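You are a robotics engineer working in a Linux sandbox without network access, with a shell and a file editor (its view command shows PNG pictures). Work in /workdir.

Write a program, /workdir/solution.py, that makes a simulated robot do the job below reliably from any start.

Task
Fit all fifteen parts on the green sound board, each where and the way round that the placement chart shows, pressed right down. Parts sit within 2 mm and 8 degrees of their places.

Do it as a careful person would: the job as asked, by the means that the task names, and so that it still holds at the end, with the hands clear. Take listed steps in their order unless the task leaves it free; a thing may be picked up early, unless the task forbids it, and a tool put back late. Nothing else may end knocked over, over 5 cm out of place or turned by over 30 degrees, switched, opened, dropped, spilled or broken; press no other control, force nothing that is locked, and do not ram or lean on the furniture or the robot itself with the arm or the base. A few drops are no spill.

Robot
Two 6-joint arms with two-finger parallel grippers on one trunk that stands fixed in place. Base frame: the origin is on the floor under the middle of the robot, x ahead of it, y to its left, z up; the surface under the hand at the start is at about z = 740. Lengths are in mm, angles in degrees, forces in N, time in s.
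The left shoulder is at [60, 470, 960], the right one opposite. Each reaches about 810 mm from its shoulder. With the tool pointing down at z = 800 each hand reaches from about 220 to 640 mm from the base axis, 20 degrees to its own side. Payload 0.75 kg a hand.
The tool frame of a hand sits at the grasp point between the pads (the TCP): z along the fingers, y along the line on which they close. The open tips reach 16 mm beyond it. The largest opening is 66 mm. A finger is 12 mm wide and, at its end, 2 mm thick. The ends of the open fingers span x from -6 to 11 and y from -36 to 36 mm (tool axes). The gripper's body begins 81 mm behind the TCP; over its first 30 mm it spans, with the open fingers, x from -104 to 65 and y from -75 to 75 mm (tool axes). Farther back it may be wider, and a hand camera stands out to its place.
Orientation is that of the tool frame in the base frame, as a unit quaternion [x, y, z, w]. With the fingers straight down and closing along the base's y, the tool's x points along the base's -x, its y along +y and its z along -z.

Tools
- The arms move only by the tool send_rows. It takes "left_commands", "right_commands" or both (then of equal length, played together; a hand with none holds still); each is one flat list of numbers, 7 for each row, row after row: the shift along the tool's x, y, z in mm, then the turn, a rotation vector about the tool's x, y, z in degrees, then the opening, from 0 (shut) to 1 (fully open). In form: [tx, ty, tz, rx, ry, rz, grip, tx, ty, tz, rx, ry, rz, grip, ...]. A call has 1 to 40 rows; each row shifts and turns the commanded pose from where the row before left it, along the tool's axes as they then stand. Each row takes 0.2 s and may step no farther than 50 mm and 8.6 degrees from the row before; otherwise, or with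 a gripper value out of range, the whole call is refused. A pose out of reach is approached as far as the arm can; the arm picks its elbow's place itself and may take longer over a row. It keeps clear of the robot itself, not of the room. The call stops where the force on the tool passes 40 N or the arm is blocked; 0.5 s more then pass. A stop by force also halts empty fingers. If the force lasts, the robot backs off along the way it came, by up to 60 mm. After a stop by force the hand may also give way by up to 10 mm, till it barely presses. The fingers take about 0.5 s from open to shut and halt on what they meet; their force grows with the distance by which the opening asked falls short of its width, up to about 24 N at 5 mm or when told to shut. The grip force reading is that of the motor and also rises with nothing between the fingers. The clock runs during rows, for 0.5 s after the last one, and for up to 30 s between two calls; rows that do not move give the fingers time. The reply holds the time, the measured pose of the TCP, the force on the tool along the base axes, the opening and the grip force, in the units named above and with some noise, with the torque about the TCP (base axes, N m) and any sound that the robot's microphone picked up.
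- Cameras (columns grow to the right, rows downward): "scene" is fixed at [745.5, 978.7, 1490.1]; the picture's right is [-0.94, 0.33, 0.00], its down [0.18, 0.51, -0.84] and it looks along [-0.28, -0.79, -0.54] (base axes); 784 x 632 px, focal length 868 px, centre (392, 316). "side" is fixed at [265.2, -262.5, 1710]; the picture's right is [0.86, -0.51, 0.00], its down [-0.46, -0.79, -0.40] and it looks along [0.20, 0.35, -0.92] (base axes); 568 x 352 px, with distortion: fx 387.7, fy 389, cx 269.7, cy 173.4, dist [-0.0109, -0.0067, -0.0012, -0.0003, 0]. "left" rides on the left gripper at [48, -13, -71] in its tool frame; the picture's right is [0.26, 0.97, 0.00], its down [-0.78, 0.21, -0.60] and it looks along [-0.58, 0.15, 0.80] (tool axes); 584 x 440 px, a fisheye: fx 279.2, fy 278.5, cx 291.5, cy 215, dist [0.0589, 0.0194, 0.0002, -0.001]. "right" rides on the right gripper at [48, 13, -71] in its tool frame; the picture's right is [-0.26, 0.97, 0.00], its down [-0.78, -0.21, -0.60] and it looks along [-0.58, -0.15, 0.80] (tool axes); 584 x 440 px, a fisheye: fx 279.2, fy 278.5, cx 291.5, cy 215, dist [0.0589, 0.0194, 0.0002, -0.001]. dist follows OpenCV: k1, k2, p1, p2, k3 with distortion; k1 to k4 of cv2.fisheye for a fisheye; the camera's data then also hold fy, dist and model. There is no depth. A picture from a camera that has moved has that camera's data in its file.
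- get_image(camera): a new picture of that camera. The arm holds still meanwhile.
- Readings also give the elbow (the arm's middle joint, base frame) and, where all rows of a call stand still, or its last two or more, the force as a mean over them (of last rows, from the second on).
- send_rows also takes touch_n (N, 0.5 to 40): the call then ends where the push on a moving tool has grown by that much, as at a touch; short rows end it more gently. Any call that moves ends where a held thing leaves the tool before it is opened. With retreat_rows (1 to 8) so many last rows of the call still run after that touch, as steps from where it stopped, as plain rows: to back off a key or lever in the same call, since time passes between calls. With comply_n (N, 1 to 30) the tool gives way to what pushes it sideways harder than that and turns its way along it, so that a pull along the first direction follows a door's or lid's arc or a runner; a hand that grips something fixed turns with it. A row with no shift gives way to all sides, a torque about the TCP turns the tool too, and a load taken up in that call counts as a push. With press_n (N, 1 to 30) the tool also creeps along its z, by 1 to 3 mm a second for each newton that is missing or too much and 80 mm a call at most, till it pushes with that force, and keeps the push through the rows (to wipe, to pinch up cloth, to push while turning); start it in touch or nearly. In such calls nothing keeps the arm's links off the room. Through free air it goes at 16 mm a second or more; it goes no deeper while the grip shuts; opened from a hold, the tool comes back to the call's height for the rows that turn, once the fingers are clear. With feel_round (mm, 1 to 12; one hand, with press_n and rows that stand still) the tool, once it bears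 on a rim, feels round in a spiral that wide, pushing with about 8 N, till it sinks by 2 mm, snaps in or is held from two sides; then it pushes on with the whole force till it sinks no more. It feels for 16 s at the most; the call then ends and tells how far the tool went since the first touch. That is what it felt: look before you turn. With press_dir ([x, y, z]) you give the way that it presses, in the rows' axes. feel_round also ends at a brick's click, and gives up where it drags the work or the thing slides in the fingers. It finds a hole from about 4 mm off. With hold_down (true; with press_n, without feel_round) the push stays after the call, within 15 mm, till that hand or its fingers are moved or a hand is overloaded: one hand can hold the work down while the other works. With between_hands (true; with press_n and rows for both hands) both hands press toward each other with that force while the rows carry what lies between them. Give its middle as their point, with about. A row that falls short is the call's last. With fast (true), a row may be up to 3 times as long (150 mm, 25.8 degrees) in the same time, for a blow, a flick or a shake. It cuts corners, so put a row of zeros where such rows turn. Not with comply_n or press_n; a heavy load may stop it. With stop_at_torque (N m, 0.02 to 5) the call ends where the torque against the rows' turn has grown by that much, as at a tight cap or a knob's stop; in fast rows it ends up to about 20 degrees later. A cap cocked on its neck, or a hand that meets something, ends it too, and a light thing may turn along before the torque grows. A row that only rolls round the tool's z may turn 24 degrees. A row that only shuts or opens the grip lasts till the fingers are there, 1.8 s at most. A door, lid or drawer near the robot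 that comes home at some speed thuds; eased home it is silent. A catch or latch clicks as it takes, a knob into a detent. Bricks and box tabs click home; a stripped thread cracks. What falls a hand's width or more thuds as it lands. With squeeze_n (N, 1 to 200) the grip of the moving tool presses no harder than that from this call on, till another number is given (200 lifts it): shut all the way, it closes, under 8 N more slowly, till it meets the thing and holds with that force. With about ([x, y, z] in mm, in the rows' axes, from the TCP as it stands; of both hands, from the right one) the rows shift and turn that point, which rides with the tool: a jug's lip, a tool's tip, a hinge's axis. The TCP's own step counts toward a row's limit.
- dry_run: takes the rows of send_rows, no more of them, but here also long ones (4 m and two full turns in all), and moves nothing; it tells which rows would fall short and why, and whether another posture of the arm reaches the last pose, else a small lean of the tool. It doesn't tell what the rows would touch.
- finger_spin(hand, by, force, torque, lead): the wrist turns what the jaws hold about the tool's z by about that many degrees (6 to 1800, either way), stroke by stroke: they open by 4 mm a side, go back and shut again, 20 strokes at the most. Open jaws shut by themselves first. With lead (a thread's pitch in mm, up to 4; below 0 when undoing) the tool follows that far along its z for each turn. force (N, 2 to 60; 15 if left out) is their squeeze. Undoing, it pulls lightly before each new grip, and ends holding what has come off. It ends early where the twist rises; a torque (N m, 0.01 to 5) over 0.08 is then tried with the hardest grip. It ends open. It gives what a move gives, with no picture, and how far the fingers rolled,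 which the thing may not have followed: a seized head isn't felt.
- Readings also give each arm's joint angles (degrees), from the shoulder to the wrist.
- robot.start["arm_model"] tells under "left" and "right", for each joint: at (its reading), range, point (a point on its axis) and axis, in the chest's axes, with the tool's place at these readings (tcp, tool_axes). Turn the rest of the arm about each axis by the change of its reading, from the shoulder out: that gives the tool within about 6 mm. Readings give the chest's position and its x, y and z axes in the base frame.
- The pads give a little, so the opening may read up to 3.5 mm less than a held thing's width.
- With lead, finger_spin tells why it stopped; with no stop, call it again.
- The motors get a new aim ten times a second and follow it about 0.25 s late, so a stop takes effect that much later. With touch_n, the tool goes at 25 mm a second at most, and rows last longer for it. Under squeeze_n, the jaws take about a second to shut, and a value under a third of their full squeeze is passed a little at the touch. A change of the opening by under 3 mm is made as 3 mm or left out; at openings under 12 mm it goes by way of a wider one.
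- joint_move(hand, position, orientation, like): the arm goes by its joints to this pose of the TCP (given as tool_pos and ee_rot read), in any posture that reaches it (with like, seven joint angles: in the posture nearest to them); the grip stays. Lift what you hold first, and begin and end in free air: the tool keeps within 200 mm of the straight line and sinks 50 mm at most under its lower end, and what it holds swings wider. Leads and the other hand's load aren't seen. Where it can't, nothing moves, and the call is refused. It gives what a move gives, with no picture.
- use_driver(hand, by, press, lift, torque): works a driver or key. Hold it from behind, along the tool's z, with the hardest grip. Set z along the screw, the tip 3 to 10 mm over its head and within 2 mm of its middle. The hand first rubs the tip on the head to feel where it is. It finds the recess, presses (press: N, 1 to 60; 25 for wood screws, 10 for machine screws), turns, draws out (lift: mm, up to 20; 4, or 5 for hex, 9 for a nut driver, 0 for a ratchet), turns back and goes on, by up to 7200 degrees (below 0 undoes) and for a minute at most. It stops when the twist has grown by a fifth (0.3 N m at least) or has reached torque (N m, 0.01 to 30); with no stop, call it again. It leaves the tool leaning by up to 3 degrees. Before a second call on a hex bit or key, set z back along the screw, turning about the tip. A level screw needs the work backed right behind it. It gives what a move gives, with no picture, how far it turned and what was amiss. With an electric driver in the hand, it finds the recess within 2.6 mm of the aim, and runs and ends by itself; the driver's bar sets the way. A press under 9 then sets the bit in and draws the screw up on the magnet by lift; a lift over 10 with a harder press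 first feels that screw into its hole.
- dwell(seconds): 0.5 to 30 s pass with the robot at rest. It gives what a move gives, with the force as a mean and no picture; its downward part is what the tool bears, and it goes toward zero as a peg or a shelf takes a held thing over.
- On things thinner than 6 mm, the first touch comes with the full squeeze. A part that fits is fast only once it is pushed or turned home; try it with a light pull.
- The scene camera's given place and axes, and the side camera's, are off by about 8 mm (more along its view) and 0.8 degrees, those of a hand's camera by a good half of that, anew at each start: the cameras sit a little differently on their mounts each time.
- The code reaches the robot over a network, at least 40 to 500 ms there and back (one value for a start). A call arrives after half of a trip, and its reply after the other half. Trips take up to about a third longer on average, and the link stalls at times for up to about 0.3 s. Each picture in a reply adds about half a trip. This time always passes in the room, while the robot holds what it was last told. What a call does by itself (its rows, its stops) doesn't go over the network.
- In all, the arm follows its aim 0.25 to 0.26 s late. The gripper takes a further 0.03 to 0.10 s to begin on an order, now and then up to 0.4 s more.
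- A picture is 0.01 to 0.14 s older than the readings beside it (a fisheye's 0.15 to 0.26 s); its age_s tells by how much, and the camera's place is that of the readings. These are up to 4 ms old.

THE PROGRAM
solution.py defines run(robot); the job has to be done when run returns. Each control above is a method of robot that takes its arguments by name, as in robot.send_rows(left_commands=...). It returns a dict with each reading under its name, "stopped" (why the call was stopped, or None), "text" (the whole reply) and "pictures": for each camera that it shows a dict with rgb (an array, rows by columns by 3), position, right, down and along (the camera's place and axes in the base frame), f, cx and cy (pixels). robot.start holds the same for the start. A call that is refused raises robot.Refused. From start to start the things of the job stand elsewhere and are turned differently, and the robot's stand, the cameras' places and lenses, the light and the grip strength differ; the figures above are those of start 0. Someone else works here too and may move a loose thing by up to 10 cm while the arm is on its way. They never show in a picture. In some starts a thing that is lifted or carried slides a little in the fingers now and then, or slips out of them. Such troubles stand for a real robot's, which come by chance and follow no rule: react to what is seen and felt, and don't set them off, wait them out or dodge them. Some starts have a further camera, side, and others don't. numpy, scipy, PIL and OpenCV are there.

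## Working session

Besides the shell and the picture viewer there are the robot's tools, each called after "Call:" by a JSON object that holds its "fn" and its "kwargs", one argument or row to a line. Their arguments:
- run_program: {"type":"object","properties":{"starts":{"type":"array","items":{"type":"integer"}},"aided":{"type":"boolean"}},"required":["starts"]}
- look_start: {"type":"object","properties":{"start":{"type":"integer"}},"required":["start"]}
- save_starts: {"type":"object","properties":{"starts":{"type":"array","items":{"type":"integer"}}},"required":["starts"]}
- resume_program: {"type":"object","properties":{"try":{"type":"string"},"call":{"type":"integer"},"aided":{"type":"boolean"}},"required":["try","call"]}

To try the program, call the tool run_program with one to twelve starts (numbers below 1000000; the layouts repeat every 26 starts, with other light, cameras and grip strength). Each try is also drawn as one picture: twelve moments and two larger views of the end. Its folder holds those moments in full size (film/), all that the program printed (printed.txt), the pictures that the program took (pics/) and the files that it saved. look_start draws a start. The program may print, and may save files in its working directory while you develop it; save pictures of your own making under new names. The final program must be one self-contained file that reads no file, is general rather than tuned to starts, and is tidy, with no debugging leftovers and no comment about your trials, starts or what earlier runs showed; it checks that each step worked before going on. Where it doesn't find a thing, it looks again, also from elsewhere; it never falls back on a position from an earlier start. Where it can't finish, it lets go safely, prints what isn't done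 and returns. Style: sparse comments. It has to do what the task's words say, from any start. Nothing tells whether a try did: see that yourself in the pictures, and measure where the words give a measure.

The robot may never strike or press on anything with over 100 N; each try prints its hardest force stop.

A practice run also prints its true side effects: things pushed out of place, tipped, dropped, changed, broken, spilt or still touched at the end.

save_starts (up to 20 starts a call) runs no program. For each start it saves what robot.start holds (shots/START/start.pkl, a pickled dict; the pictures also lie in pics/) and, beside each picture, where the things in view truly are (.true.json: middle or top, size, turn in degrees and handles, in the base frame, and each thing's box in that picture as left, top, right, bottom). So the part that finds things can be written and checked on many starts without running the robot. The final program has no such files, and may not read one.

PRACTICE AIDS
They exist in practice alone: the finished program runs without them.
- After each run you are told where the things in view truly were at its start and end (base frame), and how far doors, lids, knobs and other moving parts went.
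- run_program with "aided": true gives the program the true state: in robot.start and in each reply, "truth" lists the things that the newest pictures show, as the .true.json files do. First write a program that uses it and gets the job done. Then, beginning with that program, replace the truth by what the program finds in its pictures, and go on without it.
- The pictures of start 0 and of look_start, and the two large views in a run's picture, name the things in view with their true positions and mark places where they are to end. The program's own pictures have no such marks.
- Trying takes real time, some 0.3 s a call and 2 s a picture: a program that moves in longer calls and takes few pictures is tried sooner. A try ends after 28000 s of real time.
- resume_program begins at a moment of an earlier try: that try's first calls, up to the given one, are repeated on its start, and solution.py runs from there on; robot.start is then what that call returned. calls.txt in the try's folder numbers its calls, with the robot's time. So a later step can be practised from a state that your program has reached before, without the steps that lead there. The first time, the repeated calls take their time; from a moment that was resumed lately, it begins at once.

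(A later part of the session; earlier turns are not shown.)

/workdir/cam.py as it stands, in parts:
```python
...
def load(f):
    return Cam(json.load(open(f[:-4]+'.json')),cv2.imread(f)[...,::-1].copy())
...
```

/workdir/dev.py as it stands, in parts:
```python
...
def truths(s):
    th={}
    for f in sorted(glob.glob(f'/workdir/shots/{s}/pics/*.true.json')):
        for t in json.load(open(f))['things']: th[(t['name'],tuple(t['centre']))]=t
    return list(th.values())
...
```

```bash
cd /workdir && cat src/a_geom.py src/b_board.py src/c_calib.py
```

```text
"""Fit the fifteen parts on the green sound board."""
import copy
import itertools

import cv2
import numpy as np
from scipy.optimize import least_squares
from scipy.spatial.transform import Rotation

TABLE = 740.0
BOARD_TOP = 754.0
PIN = 7.0
X, Y, Z = np.eye(3)
SIDE = {"left": -1, "right": 1}
norm = np.linalg.norm


def rx(a):
    c, s = np.cos(np.radians(a)), np.sin(np.radians(a))
    return np.array([[1, 0, 0], [0, c, -s], [0, s, c]])


def ry(a):
    c, s = np.cos(np.radians(a)), np.sin(np.radians(a))
    return np.array([[c, 0, s], [0, 1, 0], [-s, 0, c]])


def rz(a):
    c, s = np.cos(np.radians(a)), np.sin(np.radians(a))
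    return np.array([[c, -s, 0], [s, c, 0], [0, 0, 1]])


def turn(vector):
    return cv2.Rodrigues(np.radians(np.asarray(vector, float)))[0]


def turn_of(R):
    return np.degrees(Rotation.from_matrix(R).as_rotvec())


def frame(p=(0, 0, 0), R=np.eye(3)):
    T = np.eye(4)
    T[:3, :3], T[:3, 3] = R, p
    return T


def inverse(T):
    return frame(-T[:3, :3].T @ T[:3, 3], T[:3, :3].T)


def apply(T, points):
    return np.asarray(points, float) @ T[:3, :3].T + T[:3, 3]


def shifted(T, d):
    return frame(T[:3, 3] + d, T[:3, :3])


def nudged(T, x):
    """T shifted by x[:3] and turned about its own origin by x[3:], in the outer frame's axes."""
    return frame(T[:3, 3] + x[:3], turn(x[3:]) @ T[:3, :3])


def gap(A, B):
    return np.r_[A[:3, 3] - B[:3, 3], turn_of(A[:3, :3] @ B[:3, :3].T)]


def heading(v):
    return np.degrees(np.arctan2(v[1], v[0]))


def wrap(a):
    return (a + 180) % 360 - 180


def leaning(azimuth, lean, camera_up=False):
    """Tool axes that point down and lean toward the azimuth, the camera beneath or on top."""
    return rz(azimuth) @ ry(180 - lean) @ rz(180 * camera_up)


# ---------------------------------------------------------------- kinematics

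UPPER_ARM = np.array([59.55, 0, 300])
FOREARM, HAND = 300.0, 199.7
LOW = np.array([-175, -104, 2, -175, -105, -175.0])
HIGH = np.array([175, 70, 178, 175, 126, 175.0])


def shoulder(hand):
    return np.array([60, -470 * SIDE[hand], 960.0])


def chain(hand, q):
    """Tool frame, and a point and the axis of each joint."""
    s = SIDE[hand]
    R1 = rz(s * q[0])
    R2 = R1 @ ry(q[1])
    R3 = R1 @ ry(q[1] + q[2])
    R4 = R3 @ rz(s * q[3])
    R5 = R4 @ ry(q[4])
    base = shoulder(hand)
    elbow = base + R2 @ UPPER_ARM
    wrist = elbow + R3[:, 2] * FOREARM
    T = frame(wrist + R5[:, 2] * HAND, R5 @ rz(s * q[5]))
    points = np.array([base, base, elbow, wrist, wrist, wrist])
    axes = np.array([s * Z, R1[:, 1], R1[:, 1], s * R3[:, 2], R4[:, 1], s * R5[:, 2]])
    return T, points, axes


def fk(hand, q):
    return chain(hand, q)[0]


def ik(hand, T):
    """Joint angles with the elbow up and the wrist bent down; None when too far."""
    s = SIDE[hand]
    w = T[:3, 3] - T[:3, 2] * HAND - shoulder(hand)
    upper, offset = norm(UPPER_ARM), np.arctan2(UPPER_ARM[0], UPPER_ARM[2])
    c = (w @ w - upper ** 2 - FOREARM ** 2) / (2 * upper * FOREARM)
    if abs(c) > 1:
        return None
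    bend = np.arccos(c)
    q2 = np.arctan2(np.hypot(w[0], w[1]), w[2]) - offset
    q2 -= np.arctan2(FOREARM * np.sin(bend), upper + FOREARM * np.cos(bend))
    q1, q2, q3 = heading(w), np.degrees(q2), np.degrees(bend + offset)
    M = (rz(q1) @ ry(q2 + q3)).T @ T[:3, :3]
    q5 = np.degrees(np.arccos(np.clip(M[2, 2], -1, 1)))
    return np.array([s * q1, q2, q3, s * heading(M[:, 2]), q5, s * heading([-M[2, 0], M[2, 1]])])


def jacobian(hand, q):
    """Tool shift per radian of each joint, in metres."""
    T, points, axes = chain(hand, q)
    return np.cross(axes, T[:3, 3] - points).T / 1000


# ---------------------------------------------------------------- cameras

class View:
    """A picture with the lens and the frame (right, down, along) of its camera."""

    def __init__(self, d):
        u, _, v = np.linalg.svd(np.array([d["right"], d["down"], d["along"]], float).T)
        self.T = frame(d["position"], u @ v)
        self.f = np.array([d["f"], d.get("fy", d["f"])], float)
        self.c = np.array([d["cx"], d["cy"]], float)
        self.k = np.array(d.get("dist", [0] * 5), float)
        self.fisheye = d.get("model") == "fisheye"
        self.rgb = np.asarray(d["rgb"])
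        self.free = np.ones(self.rgb.shape[:2], np.uint8)

    def at(self, T):
        other = copy.copy(self)
        other.T = T
        return other

    def project(self, points):
        c = (np.asarray(points, float) - self.T[:3, 3]) @ self.T[:3, :3]
        k = self.k
        if self.fisheye:
            r = np.hypot(c[..., 0], c[..., 1]) + 1e-9
            t = np.arctan2(r, c[..., 2])
            t2 = np.minimum(t * t, 2.5)
            g = t * (1 + t2 * (k[0] + t2 * (k[1] + t2 * (k[2] + t2 * k[3])))) / r
        else:
            z = np.maximum(c[..., 2], 1e-3)
            r2 = np.minimum((c[..., 0] ** 2 + c[..., 1] ** 2) / z ** 2, 1.5)
            g = (1 + r2 * (k[0] + r2 * k[1])) / z
        return c[..., :2] * g[..., None] * self.f + self.c

    def rays(self, pixels):
        xy = (np.asarray(pixels, float) - self.c) / self.f
        r = norm(xy, axis=-1, keepdims=True) + 1e-9
        t, k = r, self.k
        for _ in range(8):
            t2 = t * t
            t = r / (1 + t2 * (k[0] + t2 * (k[1] + self.fisheye * t2 * (k[2] + t2 * k[3]))))
        t = t if self.fisheye else np.arctan(t)
        return np.concatenate([xy / r * np.sin(t), np.cos(t)], -1) @ self.T[:3, :3].T

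    def on_level(self, pixels, z):
        d = self.rays(pixels)
        return self.T[:3, 3] + d * ((z - self.T[2, 3]) / d[..., 2:])

    def sample(self, points, image=None):
        uv = self.project(points).astype(np.float32)
        return cv2.remap(self.rgb if image is None else image, uv[..., 0], uv[..., 1], cv2.INTER_LINEAR)


def grid(x0, x1, y0, y1, step, z=0.0):
    """Points of a level plane, indexed [x, y]."""
    xs, ys = np.meshgrid(np.arange(x0, x1 + step / 2, step), np.arange(y0, y1 + step / 2, step), indexing="ij")
    return np.stack([xs, ys, np.full_like(xs, z, dtype=float)], -1)


# ---------------------------------------------------------------- the board
# Board and part frames: x away from the robot, y to the left, z up; the origin is on the board's top.

SLOTS = {
    "U1": ("amplifier", 40, 71), "C1": ("large cap", 40, 37), "C2": ("large cap", 40, 3),
    "T1": ("transformer", 40, -32), "U2": ("voice module", 40, -68),
    "K1": ("relay", -4, 67), "L1": ("choke", -4, 33), "C3": ("small cap", -4, 0),
    "BZ1": ("buzzer", -4, -34), "C4": ("small cap", -4, -67),
    "J1": ("jack", -47, 69), "J2": ("terminal", -47, 34), "J3": ("terminal", -47, -2),
    "C5": ("film cap", -42, -35), "VR1": ("volume", -42, -68),
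}
PITCH = {"amplifier": 18, "large cap": 10, "transformer": 14, "voice module": 18, "relay": 12, "choke": 8,
         "small cap": 6, "buzzer": 10, "jack": 8, "terminal": 8, "film cap": 15, "volume": 10}


def pin_places(kind):
    half = (X if kind == "jack" else Y) * PITCH[kind] / 2
    return np.array([-half, half])


HOLES = np.vstack([pin_places(kind) + [x, y, 0] for kind, x, y in SLOTS.values()])


def spot_board(view):
    """Rough frame of the green board in its dark holder, and how well it matches."""
    step, n = 3, 81
    points = grid(180, 920, -620, 520, step, BOARD_TOP)
    r, g, b = view.sample(points, cv2.blur(view.rgb, (2, 2))).astype(np.float32).transpose(2, 0, 1)
    leafy, green = np.clip((g - b) / (g + 10), 0, .4), np.clip((g - r) / (g + 10), 0, .4)
    offsets = (np.indices((n, n)).transpose(1, 2, 0) - n // 2) * step
    best = (0, None)
    for yaw in range(-30, 31, 3):
        outside = (abs(offsets @ rz(yaw)[:2, :2]) - [62, 90]).max(-1)
        zones = [outside < 0, (outside >= 0) & (outside < 14), (outside >= 14) & (outside < 25)]
        inner, rim, around = [(m / m.sum()).astype(np.float32) for m in zones]
        score = cv2.matchTemplate(leafy, inner - (rim + around) / 2, cv2.TM_CCORR)
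        score += cv2.matchTemplate(green, (inner + around) / 2 - rim, cv2.TM_CCORR)
        i, j = np.unravel_index(score.argmax(), score.shape)
        if score[i, j] > best[0]:
            best = (score[i, j], frame(points[i + n // 2, j + n // 2], rz(yaw)))
    return best


def hole_pattern(step):
    r = norm(grid(-2.1, 2.1, -2.1, 2.1, step), axis=-1)
    return (np.exp(-((r - 2) / .7) ** 2) - np.exp(-r ** 2)).astype(np.float32)


def peak(score):
    """Place of the maximum from the middle of the map, in cells; None at the border."""
    i, j = np.unravel_index(score.argmax(), score.shape)
    if not (0 < i < score.shape[0] - 1 and 0 < j < score.shape[1] - 1):
        return None
    fine = [(a - c) / (2 * (a - 2 * b + c) - 1e-9) for a, b, c in (score[i - 1:i + 2, j], score[i, j - 1:j + 2])]
    return np.array([i, j]) + fine - (np.array(score.shape) - 1) / 2


def match_marks(view, marks, patterns, step, reach, least):
    """The marks whose pattern shows near its expected place, and their pixels."""
    red = view.rgb[..., 0].astype(np.float32)
    found, pixels = [], []
    for mark, pattern in zip(marks, patterns):
        half = (len(pattern) - 1) * step / 2 + step * round(reach / step)
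        window = grid(-half, half, -half, half, step) + mark
        if not view.sample(window[::4, ::4], view.free).all():
            continue
        score = cv2.matchTemplate(view.sample(window, red), pattern, cv2.TM_CCOEFF_NORMED)
        offset = peak(score) if score.max() > least else None
        if offset is not None:
            found.append(mark)
            pixels.append(view.project(mark + np.r_[offset * step, 0]))
    return np.reshape(found, (-1, 3)), np.reshape(pixels, (-1, 2))


def resect(view, points, pixels, spread, noise=.3):
    """Move the camera, by about spread (mm, degrees) at most, till the points fall on the pixels."""
    def misfit(x):
        d = (view.at(nudged(view.T, x)).project(points) - pixels) / noise
        d *= np.sqrt(np.log1p((d * d).sum(1) / 4) * 4 / ((d * d).sum(1) + 1e-9))[:, None]
        return np.r_[d.ravel(), x / np.repeat(spread, 3)]
    return view.at(nudged(view.T, least_squares(misfit, np.zeros(6), method="lm").x))


def find_holes(view):
    """From a camera frame that is centimetres off: the view put right, the holes seen and their pixels."""
    points = grid(-120, 120, -150, 150, .6)
    score = cv2.matchTemplate(view.sample(points, view.rgb[..., 0].astype(np.float32)), hole_pattern(.6),
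                              cv2.TM_CCOEFF_NORMED)
    i, j = np.nonzero((score == cv2.dilate(score, np.ones((7, 7)))) & (score > .6))
    keep = np.argsort(-score[i, j])[:70]
    spots = points[i[keep] + 3, j[keep] + 3] + [.3, .3, 0]
    if len(spots) < 8:
        return None
    pixels, guesses = view.project(spots), []
    for yaw, scale in itertools.product(np.arange(-10, 10.1, 2), np.arange(.88, 1.13, .04)):
        model = HOLES @ rz(yaw).T * scale
        d = (spots[:, None] - model[None]).reshape(-1, 3)
        votes = np.histogram2d(d[:, 0], d[:, 1], 120, [[-60, 60]] * 2)[0]
        votes = cv2.GaussianBlur(votes, (0, 0), 1.6)
        a, b = np.unravel_index(votes.argmax(), votes.shape)
        guesses.append((votes[a, b], model + [a - 59.5, b - 59.5, 0]))
    best = (0, None)
    for _, model in sorted(guesses, key=lambda g: -g[0])[:6]:
        d, trial = norm(model[:, None] - spots[None], axis=2), view
        for limit in (3, 2.5, 2.5, 2, 1.5, 1):
            near = d.min(1) < limit
            if near.sum() < 6:
                break
            trial = resect(view, HOLES[near], pixels[d.argmin(1)[near]], (30, 6), limit / 1.5)
            d = norm(HOLES[:, None] - trial.on_level(pixels, 0)[None], axis=2)
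        count = (d.min(1) < .8).sum()
        if count > best[0]:
            best = (count, trial)
    if best[0] < 12:
        return None
    view = best[1]
    for _ in range(2):
        holes, pixels = match_marks(view, HOLES, [hole_pattern(.15)] * len(HOLES), .15, 1, .65)
        if len(holes) < 10:
            return None
        view = resect(view, holes, pixels, (30, 6))
    return view, holes, pixels


# ---------------------------------------------------------------- where an arm truly is

def nominal_mount(hand):
    s = SIDE[hand]
    u, _, v = np.linalg.svd(np.array([[-s * .2562, .9666, 0], [-.7757, -s * .2056, -.5967],
                                      [-.5767, -s * .1528, .8025]]).T)
    return frame([48, 13 * s, -71], u @ v)


class Calibration:
    """Errors of an arm's base, joint zeros and camera mount, fitted to sightings of the board."""

    SPREAD = np.array([15, 15, 3, .5, .5, 3] + [.1, 1, 1, 3, 3, 3] + [4, 4, 4, .3, .3, .3])

    def __init__(self, hand):
        self.hand, self.sightings = hand, []
        self.set(np.zeros(18))

    def set(self, x):
        self.x, self.zeros = x, x[6:12]
        at = frame(shoulder(self.hand))
        self.base = nudged(at, x[:6]) @ inverse(at)
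        self.mount = nudged(nominal_mount(self.hand), x[12:])

    def tool(self, q):
        return self.base @ fk(self.hand, q + self.zeros)

    def joints(self, T):
        q = ik(self.hand, inverse(self.base) @ T)
        if q is not None:
            return wrap(q - self.zeros)

    def polish(self, q0, T):
        """Joint angles near the coarse readings q0 that give the finer pose reading T."""
        q = q0.copy()
        for _ in range(2):
            F, points, axes = chain(self.hand, q)
            J = np.vstack([np.radians(np.cross(axes, F[:3, 3] - points)).T / .1, axes.T / .05, np.eye(6) / .2])
            q = q + np.linalg.lstsq(J, np.r_[gap(T, F) / np.repeat([.1, .05], 3), (q0 - q) / .2], rcond=None)[0]
        return q

    def misses(self, board):
        return np.array([gap(self.tool(q) @ self.mount @ inverse(seen), board) for q, seen in self.sightings])

    def fit(self, board):
        def misfit(x):
            self.set(x)
            return np.r_[(self.misses(board) / np.repeat([.25, .07], 3)).ravel(), x / self.SPREAD]
        while True:
            self.set(least_squares(misfit, self.x, method="lm", x_scale=self.SPREAD, xtol=1e-4, ftol=1e-5).x)
            off = norm(self.misses(board) / np.repeat([1, .3], 3), axis=1)
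            if off.max() < 1.5 or len(off) < 4:
                return
            self.sightings.pop(off.argmax())
```

```bash
cd /workdir && cat dev.py && cat e13.py && cat e12.py
```

```text
import pickle,time,sys,glob,json,os
for _f in sorted(glob.glob('/workdir/src/[a-y]_*.py')): exec(compile(open(_f).read(),_f,'exec'))
np.set_printoptions(precision=2,suppress=True,linewidth=200)
def loadview(f):
    d=json.load(open(f[:-4]+'.json'));d['rgb']=cv2.imread(f)[...,::-1].copy();return View(d)
def save(im,f='/tmp/m.png'): cv2.imwrite(f,np.ascontiguousarray(np.clip(im,0,255).astype(np.uint8)[...,::-1]))
def tile(ims,cols):
    h=max(i.shape[0] for i in ims);w=max(i.shape[1] for i in ims)
    ims=[np.pad(i,((0,h-i.shape[0]),(0,w-i.shape[1]),(0,0))) for i in ims]
    while len(ims)%cols: ims.append(ims[0]*0)
    return np.vstack([np.hstack(ims[i:i+cols]) for i in range(0,len(ims),cols)])
def truths(s):
    th={}
    for f in sorted(glob.glob(f'/workdir/shots/{s}/pics/*.true.json')):
        for t in json.load(open(f))['things']: th[(t['name'],tuple(t['centre']))]=t
    return list(th.values())
def calview(s,h,d):
    x,bias=pickle.load(open('/workdir/calx.pkl','rb'))[s,h];C=Calibration(h);C.set(x);v=View(d)
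    q=ik(h,shifted(v.T,-bias)@inverse(nominal_mount(h)))
    if q is None:return None
    return v.at(C.tool(q)@C.mount)
def zoom(v,p,r=24,n=260,up=Z):
    d=np.array(p,float)-v.T[:3,3];d/=norm(d);a=np.cross(d,up);a/=norm(a);b=np.cross(d,a)
    g=np.linspace(-r,r,n);P=np.array(p)+g[None,:,None]*a+g[:,None,None]*b
    uv=v.project(P).astype(np.float32);return cv2.remap(v.rgb,uv[...,0],uv[...,1],cv2.INTER_CUBIC)
BOARDS={s:(522,-20) for s in range(26)}
for _s in (1,4,6,7,11,17,19,20,24):BOARDS[_s]=(522,-120)
BOARDS.update({5:(572,-70),9:(572,-120),14:(572,-20),22:(522,-220)})
KIND={'amplifier module':'amplifier','audio transformer':'transformer','buzzer':'buzzer','choke coil':'choke','film capacitor':'film cap','large capacitor':'large cap','power jack':'jack','relay':'relay','small capacitor':'small cap','terminal block':'terminal','voice module':'voice module','volume control':'volume'}
import pickle
def box_mask(n,sx,sy,yaw,step):
    g=(np.indices((n,n)).transpose(1,2,0)-(n-1)/2)*step@rz(yaw)[:2,:2]
    return ((abs(g[...,0])<sx/2)&(abs(g[...,1])<sy/2)).astype(np.float32)
def spot_board(view,x0=300,x1=800,y0=-500,y1=400):
    step=3;n=81
    P=grid(x0-120,x1+120,y0-120,y1+120,step,BOARD_TOP)
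    im=view.sample(P,cv2.blur(view.rgb,(2,2))).astype(np.float32)
    r,g,b=im.transpose(2,0,1)
    f1=np.clip((g-b)/(g+10),0,.4);f2=np.clip((g-r)/(g+10),0,.4)
    best=(0,)
    for yaw in range(-30,31,3):
        a,m,o=[box_mask(n,124+e,180+e,yaw,step) for e in (0,27,50)]
        inner,rim,out=a/a.sum(),(m-a)/(m-a).sum(),(o-m)/(o-m).sum()
        s=cv2.matchTemplate(f1,inner-.5*rim-.5*out,cv2.TM_CCORR)+cv2.matchTemplate(f2,.5*inner+.5*out-rim,cv2.TM_CCORR)
        i=np.unravel_index(s.argmax(),s.shape)
        if s[i]>best[0]: best=(s[i],P[i[0]+n//2,i[1]+n//2],yaw)
    return best
O=np.array([0,-.45,.1,0,0,0]);W=np.array([.15,.85,.3,.3,.28,.35])
def rpose(r,h): return frame(r[h+'_tool_pos'],Rotation.from_quat(r[h+'_ee_rot']).as_matrix())
def run(robot):
    bs=sorted([spot_board(View(d)) for d in robot.start['pictures'].values()],key=lambda b:-b[0])
    b=np.mean([x[1] for x in bs[:2]],0);print(b)
    C={h:ik(h,rpose(robot.start,h)) for h in SIDE};log=[('start',{k:v for k,v in robot.start.items() if k not in('pictures','truth')},{h:{k:v for k,v in robot.start['pictures'][h].items() if k!='rgb'} for h in SIDE})]
    def go(h,t,g=1.):
        c=t+O+W*np.sign(t-C[h]);n=1
        while True:
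            Ts=[fk(h,C[h]+(c-C[h])*k/n) for k in range(n+1)]
            rows=[np.r_[D[:3,3],turn_of(D[:3,:3]),g] for D in (inverse(a)@b for a,b in zip(Ts,Ts[1:]))]
            if max(max(norm(r[:3])/49,norm(r[3:6])/8.5) for r in rows)<1:break
            n+=1
        for i in range(0,n,40):
            r=robot.send_rows(**{h+'_commands':np.ravel(rows[i:i+40]).tolist()})
            if r['stopped']: print(r['stopped']);raise SystemExit
        C[h]=c;log.append(('move',h,t,c,r));return r
    park=np.array([0,-10,100,0,85,0.])
    go('left',park);go('right',park)
    rng=np.random.default_rng(3)
    for h in ('right','left'):
        qs=[]
        while len(qs)<22:
            flip=len(qs)>=11
            az=44*SIDE[h]+rng.uniform(-60,60);ln=rng.uniform(15,50)
            R=leaning(az,ln,flip)
            look=R@np.array([-.64,-.15*SIDE[h],.74]) if not flip else R@np.array([-.72,-.15*SIDE[h],.67])
            tg=b+np.r_[rng.uniform(-40,40),rng.uniform(-60,60),0]
            if not flip: look=R@np.array([-.3,-.15*SIDE[h],.94])
            cam=tg-look*rng.uniform(130,230)
            T=frame(cam-R@[48,13*SIDE[h],-71],R);q=ik(h,T)
            if q is None or (q<LOW+4).any() or (q>HIGH-4).any() or q[4]<15 or q[2]<18 or T[2,3]<835 or T[0,3]>b[0]+70:continue
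            qs.append(q)
        qs=sorted(qs[:11],key=lambda q:q[5])+sorted(qs[11:],key=lambda q:-q[5])
            if abs(q-C[h]).max()>50:
                m=(q+C[h])/2;m[1]-=12;go(h,m)
            go(h,q)
            for rep in range(1+(k%4==0)):
                if rep:
                    s=np.sign(q-log[-3][2]) if log[-3][0]=='move' else np.ones(6)
                    go(h,q+s*[2,1.5,1.5,3,3,3]);go(h,q)
                robot.send_rows(**{h+'_commands':[0,0,0,0,0,0,1.]})
                log.append(('pic',h,robot.get_image(camera=h)['pictures'][h]))
        m=C[h].copy();m[1]-=15;go(h,m);go(h,park)
        pickle.dump((b,log),open('log.pkl','wb'))
O=np.array([0,-.5,0,.15,-.55,0,.1]);W=np.array([.15,.85,0,.3,.3,.28,.35])
KP=np.array([43,265,1,227,30,37,10.])
def jac(h,q):
    p,R=fk(h,q);J=[]
    for k in range(7):
        d=q.copy();d[k]+=1e-3;p1,R1=fk(h,d);J.append((p1-p)/np.radians(1e-3)/1000*(k!=2))
    return np.array(J).T
def run(robot):
    np.set_printoptions(precision=1,suppress=True,linewidth=200)
    A=Arm(robot,'right');h='right';A.g=0
    A.cp=np.array([560.12, -81.23, 784.17]);A.cR=Rot.from_rotvec(np.array([-1945.46,1903.7,569.04])/1000).as_matrix()
    R=A.R.copy();o=O.copy();log=[]
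    def send(c,n=1):
        c0=ik(h,A.cp,A.cR);A.play([fk(h,c0+(c-c0)*(k+1)/n) for k in range(n)])
        log.append((c,ik(h,A.p,A.R),A.f,A.r['right_moment']));pickle.dump(log,open('log.pkl','wb'))
    def mv(p):
        t=ik(h,p,R);q=ik(h,A.p,A.R);send(t+o+W*np.clip((t-q)/.06,-1,1))
    def T():
        A.look();t=[t for t in (A.truth or []) if t['name']=='voice module'][0];return t['centre'],t['yaw'],t['tilt']
    def snd(): return [l for l in A.r['text'].split('\n') if not l.startswith(('left','right','chest','time'))]
    c=np.array([558.9,-82.8,772.4])
    for z in (6,4,3,2,1,0,-1,-2): mv(c+[0,0,z]);print(z,A.p-c,A.f)
    print(T())
    e=np.zeros(3)
    for k,F in enumerate([1,2,3,4,6,8,10,12,14,16,18,20,22,24,16,8,0]):
        e[:2]+=.7*(c-A.p)[:2]
        t=ik(h,np.r_[c[:2],A.p[2]]+e,R)
        send(t+o+[0,.85,0,0,0,0,0]+np.degrees(jac(h,t).T@[0,0,-F]/KP))
        print(F,A.cp-c,A.p-c,A.f,snd(),T() if k%2 else '')
    A.grip(.25);print(T())
```

View /workdir/start0/pics/000_scene.png

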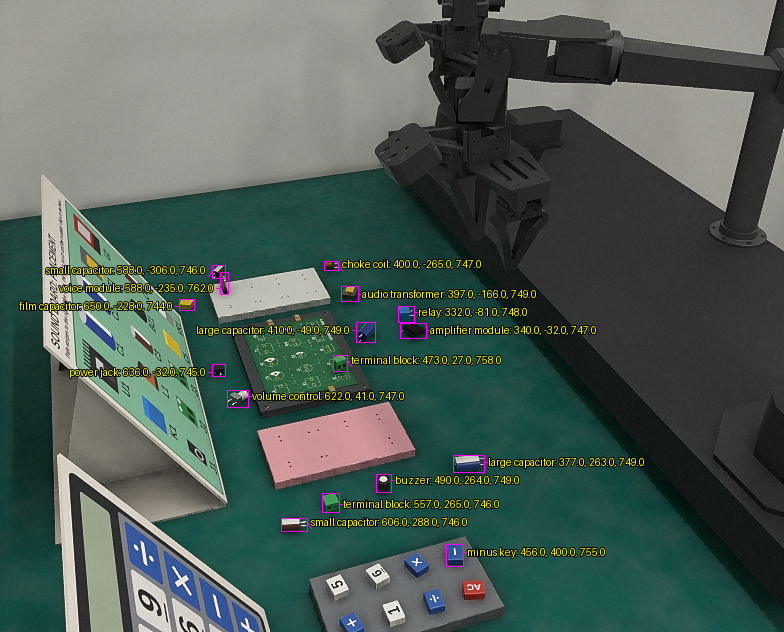

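```bash
cd /workdir && ls runs runs/019_start2 | head -60; ls runs/019_start2/pics | wc -l; cat cal1.py; cat mont.py; cat show_truth.py; python -c "
import json;d=json.load(open('shots/2/pics/000_scene.true.json'));print(d.keys());print(d['things'][:3])"
```

```text
runs:
002_start1
004_start0
005_start0
006_start0
007_start0
008_start0
009_start0
010_start0
011_start0
012_start0
012_start18
013_start0
014_start0
015_start0
016_start0
017_start0
018_start0
019_start0
019_start13
019_start2
019_start21

runs/019_start2:
calls.txt
film
film.png
log.pkl
pics
printed.txt
solution.py
120
exec(open('/workdir/dev.py').read())
D=pickle.load(open('cal.pkl','rb'))
def mount(h):
    s=SIDE[h];R=np.array([[-s*.2562,.9666,0],[-.7757,-s*.2056,-.5967],[-.5767,-s*.1528,.8025]]).T
    u,_,v=np.linalg.svd(R);return frame([48,13*s,-71],u@v)
def torque(h,q):
    T,P,A=chain(h,q);e,w=P[2],P[3]
    ms=[((P[1]+e)/2,.8,1),((e+w)/2,.75,2),(w+T[:3,2]*70,1.0,5)]
    t=np.zeros(6)
    for c,m,j in ms:
        t[:j+1]+=(np.cross(c-P,[0,0,-9.81*m/1000])*A).sum(1)[:j+1]
    return t
def polish(h,q0,T):
    q=q0.copy()
    for _ in range(3):
        F,P,A=chain(h,q);J=np.vstack([np.radians(np.cross(A,F[:3,3]-P)).T/.1,A.T/.02,np.eye(6)/.3])
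        q=q+np.linalg.lstsq(J,np.r_[gap(T,F)/np.repeat([.1,.02],3),(q0-q)/.3],rcond=None)[0]
    return q
def fit(s,use,verbose=True):
    st,res,mv=D[s]
    for r in res:
        h=r['h'];S=st[1];bias=st[2][h]['position']-(frame(S[h+'_tool_pos'],Rotation.from_quat(S[h+'_ee_rot']).as_matrix())@mount(h))[:3,3]
        r['q']=polish(h,np.array(r['mv'][4][h+'_joint angles'])[[0,1,3,4,5,6]],shifted(r['T'],-bias)@inverse(mount(h)));r['tau']=torque(h,r['q'])
        r['e']=r['mv'][3]-r['q']
        i=[k for k,m in enumerate(mv) if m is r['mv'] or (m[1]==h and np.array_equal(m[3],r['mv'][3]) and m[4]['time_s']==r['mv'][4]['time_s'])][0]
        r['dir']=np.sign(r['mv'][2]-mv[i-1][2])
    names=[('off',6,5),('mnt',6,np.r_[5,5,5,.5,.5,.5]),('sag',6,2),('base',6,np.r_[5,5,5,1,1,1]),('back',6,1),('gain',6,.05),('sgn',6,1),('sin',12,1),('len',3,3)]
    names=[n for n in names if n[0] in use];n1=sum(n[1] for n in names)
    sig=np.concatenate([np.ones(n[1])*n[2] for n in names])
    def par(x):
        o={};i=0
        for n,k,_ in names:o[n]=x[i:i+k];i+=k
        return o
    def cam(r,p):
        q=r['q']+p['off']
        if 'sag' in p:q=q+p['sag']*r['tau']
        if 'back' in p:q=q+p['back']*r['dir']
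        if 'sgn' in p:q=q+p['sgn']*np.tanh(r['tau']/.1)
        if 'gain' in p:q=q+p['gain']*r['q']
        if 'sin' in p:q=q+p['sin'][:6]*np.sin(np.radians(r['q']))+p['sin'][6:]*np.cos(np.radians(r['q']))
        T,P,A=chain(r['h'],q)
        if 'len' in p:T=shifted(T,p['len'][0]*(P[2]-P[1])/305+p['len'][1]*(P[3]-P[2])/300)
        T=T@nudged(mount(r['h']),p['mnt'])
        if 'base' in p:
            S=frame(shoulder(r['h']));T=S@frame(p['base'][:3],turn(p['base'][3:]))@inverse(S)@T
        return T
    def err(x):
        B=frame([522+x[0],-20+x[1],754],rz(x[2]));ps={'left':par(x[3:3+n1]),'right':par(x[3+n1:])}
        E=[]
        for r in res:
            Bp=cam(r,ps[r['h']])@inverse(r['Tb']);E.append(gap(Bp,B))
        return np.array(E)
    sol=least_squares(lambda x:np.r_[(err(x)/[.3,.3,.3,.1,.1,.1]).ravel(),x[3:]/np.tile(sig,2)],np.zeros(3+2*n1),method='lm',max_nfev=12*(3+2*n1))
    E=err(sol.x);print(s,use,'rms',E.std(0),'board',sol.x[:3])
    if verbose:
        for h,x in (('left',sol.x[3:3+n1]),('right',sol.x[3+n1:])):print('   ',h,*[f'{k} {v}' for k,v in par(x).items()])
    return E,res
if __name__=='__main__':
    for use in (('off','mnt'),('off','mnt','sag'),('off','mnt','sag','back'),('off','mnt','sag','base'),('off','mnt','sag','gain'),('off','mnt','sag','sgn'),('off','mnt','sag','sin')):
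        fit(2,use)
import cv2,sys,numpy as np
# mont.py out cols scale files...
out,cols,sc=sys.argv[1],int(sys.argv[2]),float(sys.argv[3])
ims=[]
for f in sys.argv[4:]:
    crop=None
    if '@' in f: f,c=f.split('@'); crop=list(map(int,c.split(',')))
    im=cv2.imread(f)
    if crop: im=im[crop[1]:crop[3],crop[0]:crop[2]]
    im=cv2.resize(im,None,fx=sc,fy=sc,interpolation=cv2.INTER_CUBIC if sc>1 else cv2.INTER_AREA)
    cv2.putText(im,f.split('/')[-1][:-4],(4,14),0,0.45,(0,255,255),1); ims.append(im)
h=max(i.shape[0] for i in ims);w=max(i.shape[1] for i in ims)
ims=[np.pad(i,((0,h-i.shape[0]),(0,w-i.shape[1]),(0,0))) for i in ims]
while len(ims)%cols: ims.append(ims[0]*0)
cv2.imwrite(out,np.vstack([np.hstack(ims[i:i+cols]) for i in range(0,len(ims),cols)]))
import json,sys,glob
for s in sys.argv[1:]:
    th={}
    extra=set()
    for f in sorted(glob.glob(f'shots/{s}/pics/*.true.json')):
        d=json.load(open(f))
        extra|=set(d.keys())
        for t in d['things']:
            k=(t['name'],tuple(t.get('centre',t.get('top',[]))))
            t=dict(t); t.pop('box',None)
            th[k]=t
    print('== start',s,extra)
    for k in sorted(th):
        t=th[k]
        print('  ',t['name'].ljust(20),{a:b for a,b in t.items() if a!='name'})
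dict_keys(['time_s', 'things'])
[{'name': 'buzzer', 'centre': [429.0, -76.0, 748.0], 'size': [17.0, 17.0, 19.0], 'yaw': 91.0, 'tilt': 90, 'foot_top_z': [737.0, 760.0], 'box': [383, 303, 398, 317]}, {'name': 'power jack', 'centre': [321.0, -40.0, 745.0], 'size': [11.0, 16.0, 20.0], 'yaw': -138.0, 'tilt': 90, 'foot_top_z': [740.0, 751.0], 'box': [458, 300, 471, 314]}, {'name': 'relay', 'centre': [383.0, 216.0, 748.0], 'size': [19.0, 16.0, 23.0], 'yaw': -83.0, 'tilt': 90, 'foot_top_z': [740.0, 755.0], 'box': [511, 442, 535, 465]}]
```

```bash
cd /workdir && python - <<'E'
exec(open('dev.py').read())
b,log=pickle.load(open('runs/019_start2/log.pkl','rb'))
r=log[1][4];print({k:v for k,v in r.items() if k!='text'});print(r['text'])
print([ (s,[ (t['yaw'],t['centre'][:2]) for t in truths(s) if t['name']=='voice module'][0]) for s in range(26)])
print(set(t['name'] for t in truths(2)))
E
```

```text
{'stopped': None, 'time_s': 2.6, 'left_tool_pos': [381.8, 470.8, 1068.1], 'left_ee_rot': [0.003, 0.999, -0.002, 0.048], 'left_contact_force': [5.4, -0.4, 3.0], 'left_moment': [-0.06, 0.19, 0.0], 'left_width': 65.9, 'left_finger_force': 0.1, 'left_joint angles': [-0.3, -10.7, 0.0, 100.4, 0.3, 84.8, -0.6], 'left_elbow': [62.8, 469.9, 1266.1], 'right_tool_pos': [278.6, -75.2, 1074.0], 'right_ee_rot': [-0.002, 1.0, -0.009, -0.004], 'right_contact_force': [-2.3, -3.2, -2.7], 'right_moment': [0.11, -0.09, 0.01], 'right_width': 65.9, 'right_finger_force': 0.1, 'right_joint angles': [61.0, 20.3, 0.0, 59.5, 0.0, 101.3, 60.8], 'right_elbow': [137.0, -329.7, 1220.9], "left joints allow a turn about the tool's z of": [170.0, -170.0], 'chest position': [-0.0, 0.0, 960.1], 'chest axes': [[1.0, 0.0, 0.0], [0.0, 1.0, 0.0], [0.0, 0.0, 1.0]], 'truth': [{'name': 'buzzer', 'centre': [429.0, -76.0, 748.0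], 'size': [17.0, 17.0, 19.0], 'yaw': 91.0, 'tilt': 90, 'foot_top_z': [737.0, 760.0]}, {'name': 'power jack', 'centre': [321.0, -40.0, 745.0], 'size': [11.0, 16.0, 20.0], 'yaw': -138.0, 'tilt': 90, 'foot_top_z': [740.0, 751.0]}, {'name': 'relay', 'centre': [383.0, 216.0, 748.0], 'size': [19.0, 16.0, 23.0], 'yaw': -83.0, 'tilt': 90, 'foot_top_z': [740.0, 755.0]}, {'name': 'terminal block', 'centre': [617.0, 286.0, 746.0], 'size': [16.0, 12.0, 23.0], 'yaw': -168.0, 'tilt': 90, 'foot_top_z': [740.0, 752.0]}, {'name': 'terminal block', 'centre': [567.0, 314.0, 746.0], 'size': [16.0, 12.0, 23.0], 'yaw': 68.0, 'tilt': 90, 'foot_top_z': [740.0, 752.0]}, {'name': 'film capacitor', 'centre': [340.0, -1.0, 744.0], 'size': [19.0, 9.0, 23.0], 'yaw': 81.0, 'tilt': 90, 'foot_top_z': [740.0, 749.0]}, {'name': 'choke coil', 'centre': [621.0, -319.0, 747.0], 'size': [15.0, 15.0, 24.0], 'yaw': 157.0, 'tilt': 90, 'foot_top_z': [740.0, 755.0]}, {'name': 'volume control', 'centre': [519.0, 256.0, 747.0], 'size': [15.0, 14.0, 29.0], 'yaw': 25.0, 'tilt': 94, 'foot_top_z': [739.0, 755.0]}, {'name': 'audio transformer', 'centre': [499.0, -336.0, 749.0], 'size': [22.0, 18.0, 27.0], 'yaw': 144.0, 'tilt': 90, 'foot_top_z': [740.0, 758.0]}, {'name': 'small capacitor', 'centre': [580.0, 108.0, 746.0], 'size': [13.0, 13.0, 28.0], 'yaw': -179.0, 'tilt': 90, 'foot_top_z': [740.0, 753.0]}, {'name': 'small capacitor', 'centre': [639.0, 66.0, 746.0], 'size': [13.0, 13.0, 28.0], 'yaw': 62.0, 'tilt': 90, 'foot_top_z': [740.0, 753.0]}, {'name': 'voice module', 'centre': [639.0, -218.0, 762.0], 'size': [26.0, 7.0, 34.0], 'yaw': -90.0, 'tilt': 0, 'foot_top_z': [745.0, 779.0]}, {'name': 'large capacitor', 'centre': [436.0, 306.0, 749.0], 'size': [18.0, 18.0, 37.0], 'yaw': -62.0, 'tilt': 90, 'foot_top_z': [740.0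, 758.0]}, {'name': 'large capacitor', 'centre': [302.0, -204.0, 749.0], 'size': [18.0, 18.0, 37.0], 'yaw': -30.0, 'tilt': 90, 'foot_top_z': [740.0, 758.0]}, {'name': 'amplifier module', 'centre': [424.0, -154.0, 747.0], 'size': [24.0, 14.0, 35.0], 'yaw': 31.0, 'tilt': 105, 'foot_top_z': [736.0, 758.0]}, {'name': 'clear key', 'centre': [456.0, 450.0, 755.0], 'size': [22.0, 17.0, 20.0], 'yaw': -16.0, 'tilt': 0, 'foot_top_z': [745.0, 765.0]}], 'pictures': {}}
time_s: 2.6
left_tool_pos: [381.8, 470.8, 1068.1]
left_ee_rot: [0.003, 0.999, -0.002, 0.048]
left_contact_force: [5.4, -0.4, 3.0]
left_moment: [-0.06, 0.19, 0.0]
left_width: 65.9
left_finger_force: 0.1
left_joint angles: [-0.3, -10.7, 0.0, 100.4, 0.3, 84.8, -0.6]
left_elbow: [62.8, 469.9, 1266.1]
right_tool_pos: [278.6, -75.2, 1074.0]
right_ee_rot: [-0.002, 1.0, -0.009, -0.004]
right_contact_force: [-2.3, -3.2, -2.7]
right_moment: [0.11, -0.09, 0.01]
right_width: 65.9
right_finger_force: 0.1
right_joint angles: [61.0, 20.3, 0.0, 59.5, 0.0, 101.3, 60.8]
right_elbow: [137.0, -329.7, 1220.9]
left joints allow a turn about the tool's z of: [170.0, -170.0]
chest position: [-0.0, 0.0, 960.1]
chest axes: [[1.0, 0.0, 0.0], [0.0, 1.0, 0.0], [0.0, 0.0, 1.0]]
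[(0, (-90.0, [588.0, -235.0])), (1, (-90.0, [588.0, -335.0])), (2, (-90.0, [639.0, -218.0])), (3, (-91.0, [595.0, -234.0])), (4, (-90.0, [588.0, -335.0])), (5, (-90.0, [638.0, -285.0])), (6, (-90.0, [588.0, -335.0])), (7, (-85.0, [627.0, -320.0])), (8, (-102.0, [515.0, -250.0])), (9, (-90.0, [638.0, -335.0])), (10, (-91.0, [592.0, -253.0])), (11, (-103.0, [628.0, -383.0])), (12, (-88.0, [597.0, -226.0])), (13, (-91.0, [606.0, -239.0])), (14, (-90.0, [638.0, -235.0])), (15, (-93.0, [593.0, -228.0])), (16, (-90.0, [588.0, -235.0])), (17, (-90.0, [588.0, -335.0])), (18, (-90.0, [588.0, -235.0])), (19, (-90.0, [588.0, -335.0])), (20, (-90.0, [588.0, -335.0])), (21, (-90.0, [588.0, -235.0])), (22, (-90.0, [588.0, -435.0])), (23, (-90.0, [588.0, -235.0])), (24, (-84.0, [603.0, -357.0])), (25, (-90.0, [588.0, -235.0]))]
{'buzzer', 'choke coil', 'voice module', 'pink parts tray', 'relay', 'large capacitor', 'volume control', 'small capacitor', 'film capacitor', 'audio transformer', 'amplifier module', 'power jack', 'terminal block'}
```

```bash
cd /workdir && python mont.py /tmp/m.png 2 1 runs/019_start2/pics/$(ls runs/019_start2/pics | grep png | sed -n 8p) runs/019_start13/pics/$(ls runs/019_start13/pics | grep png | sed -n 22p)
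```

```text
(no output)
```

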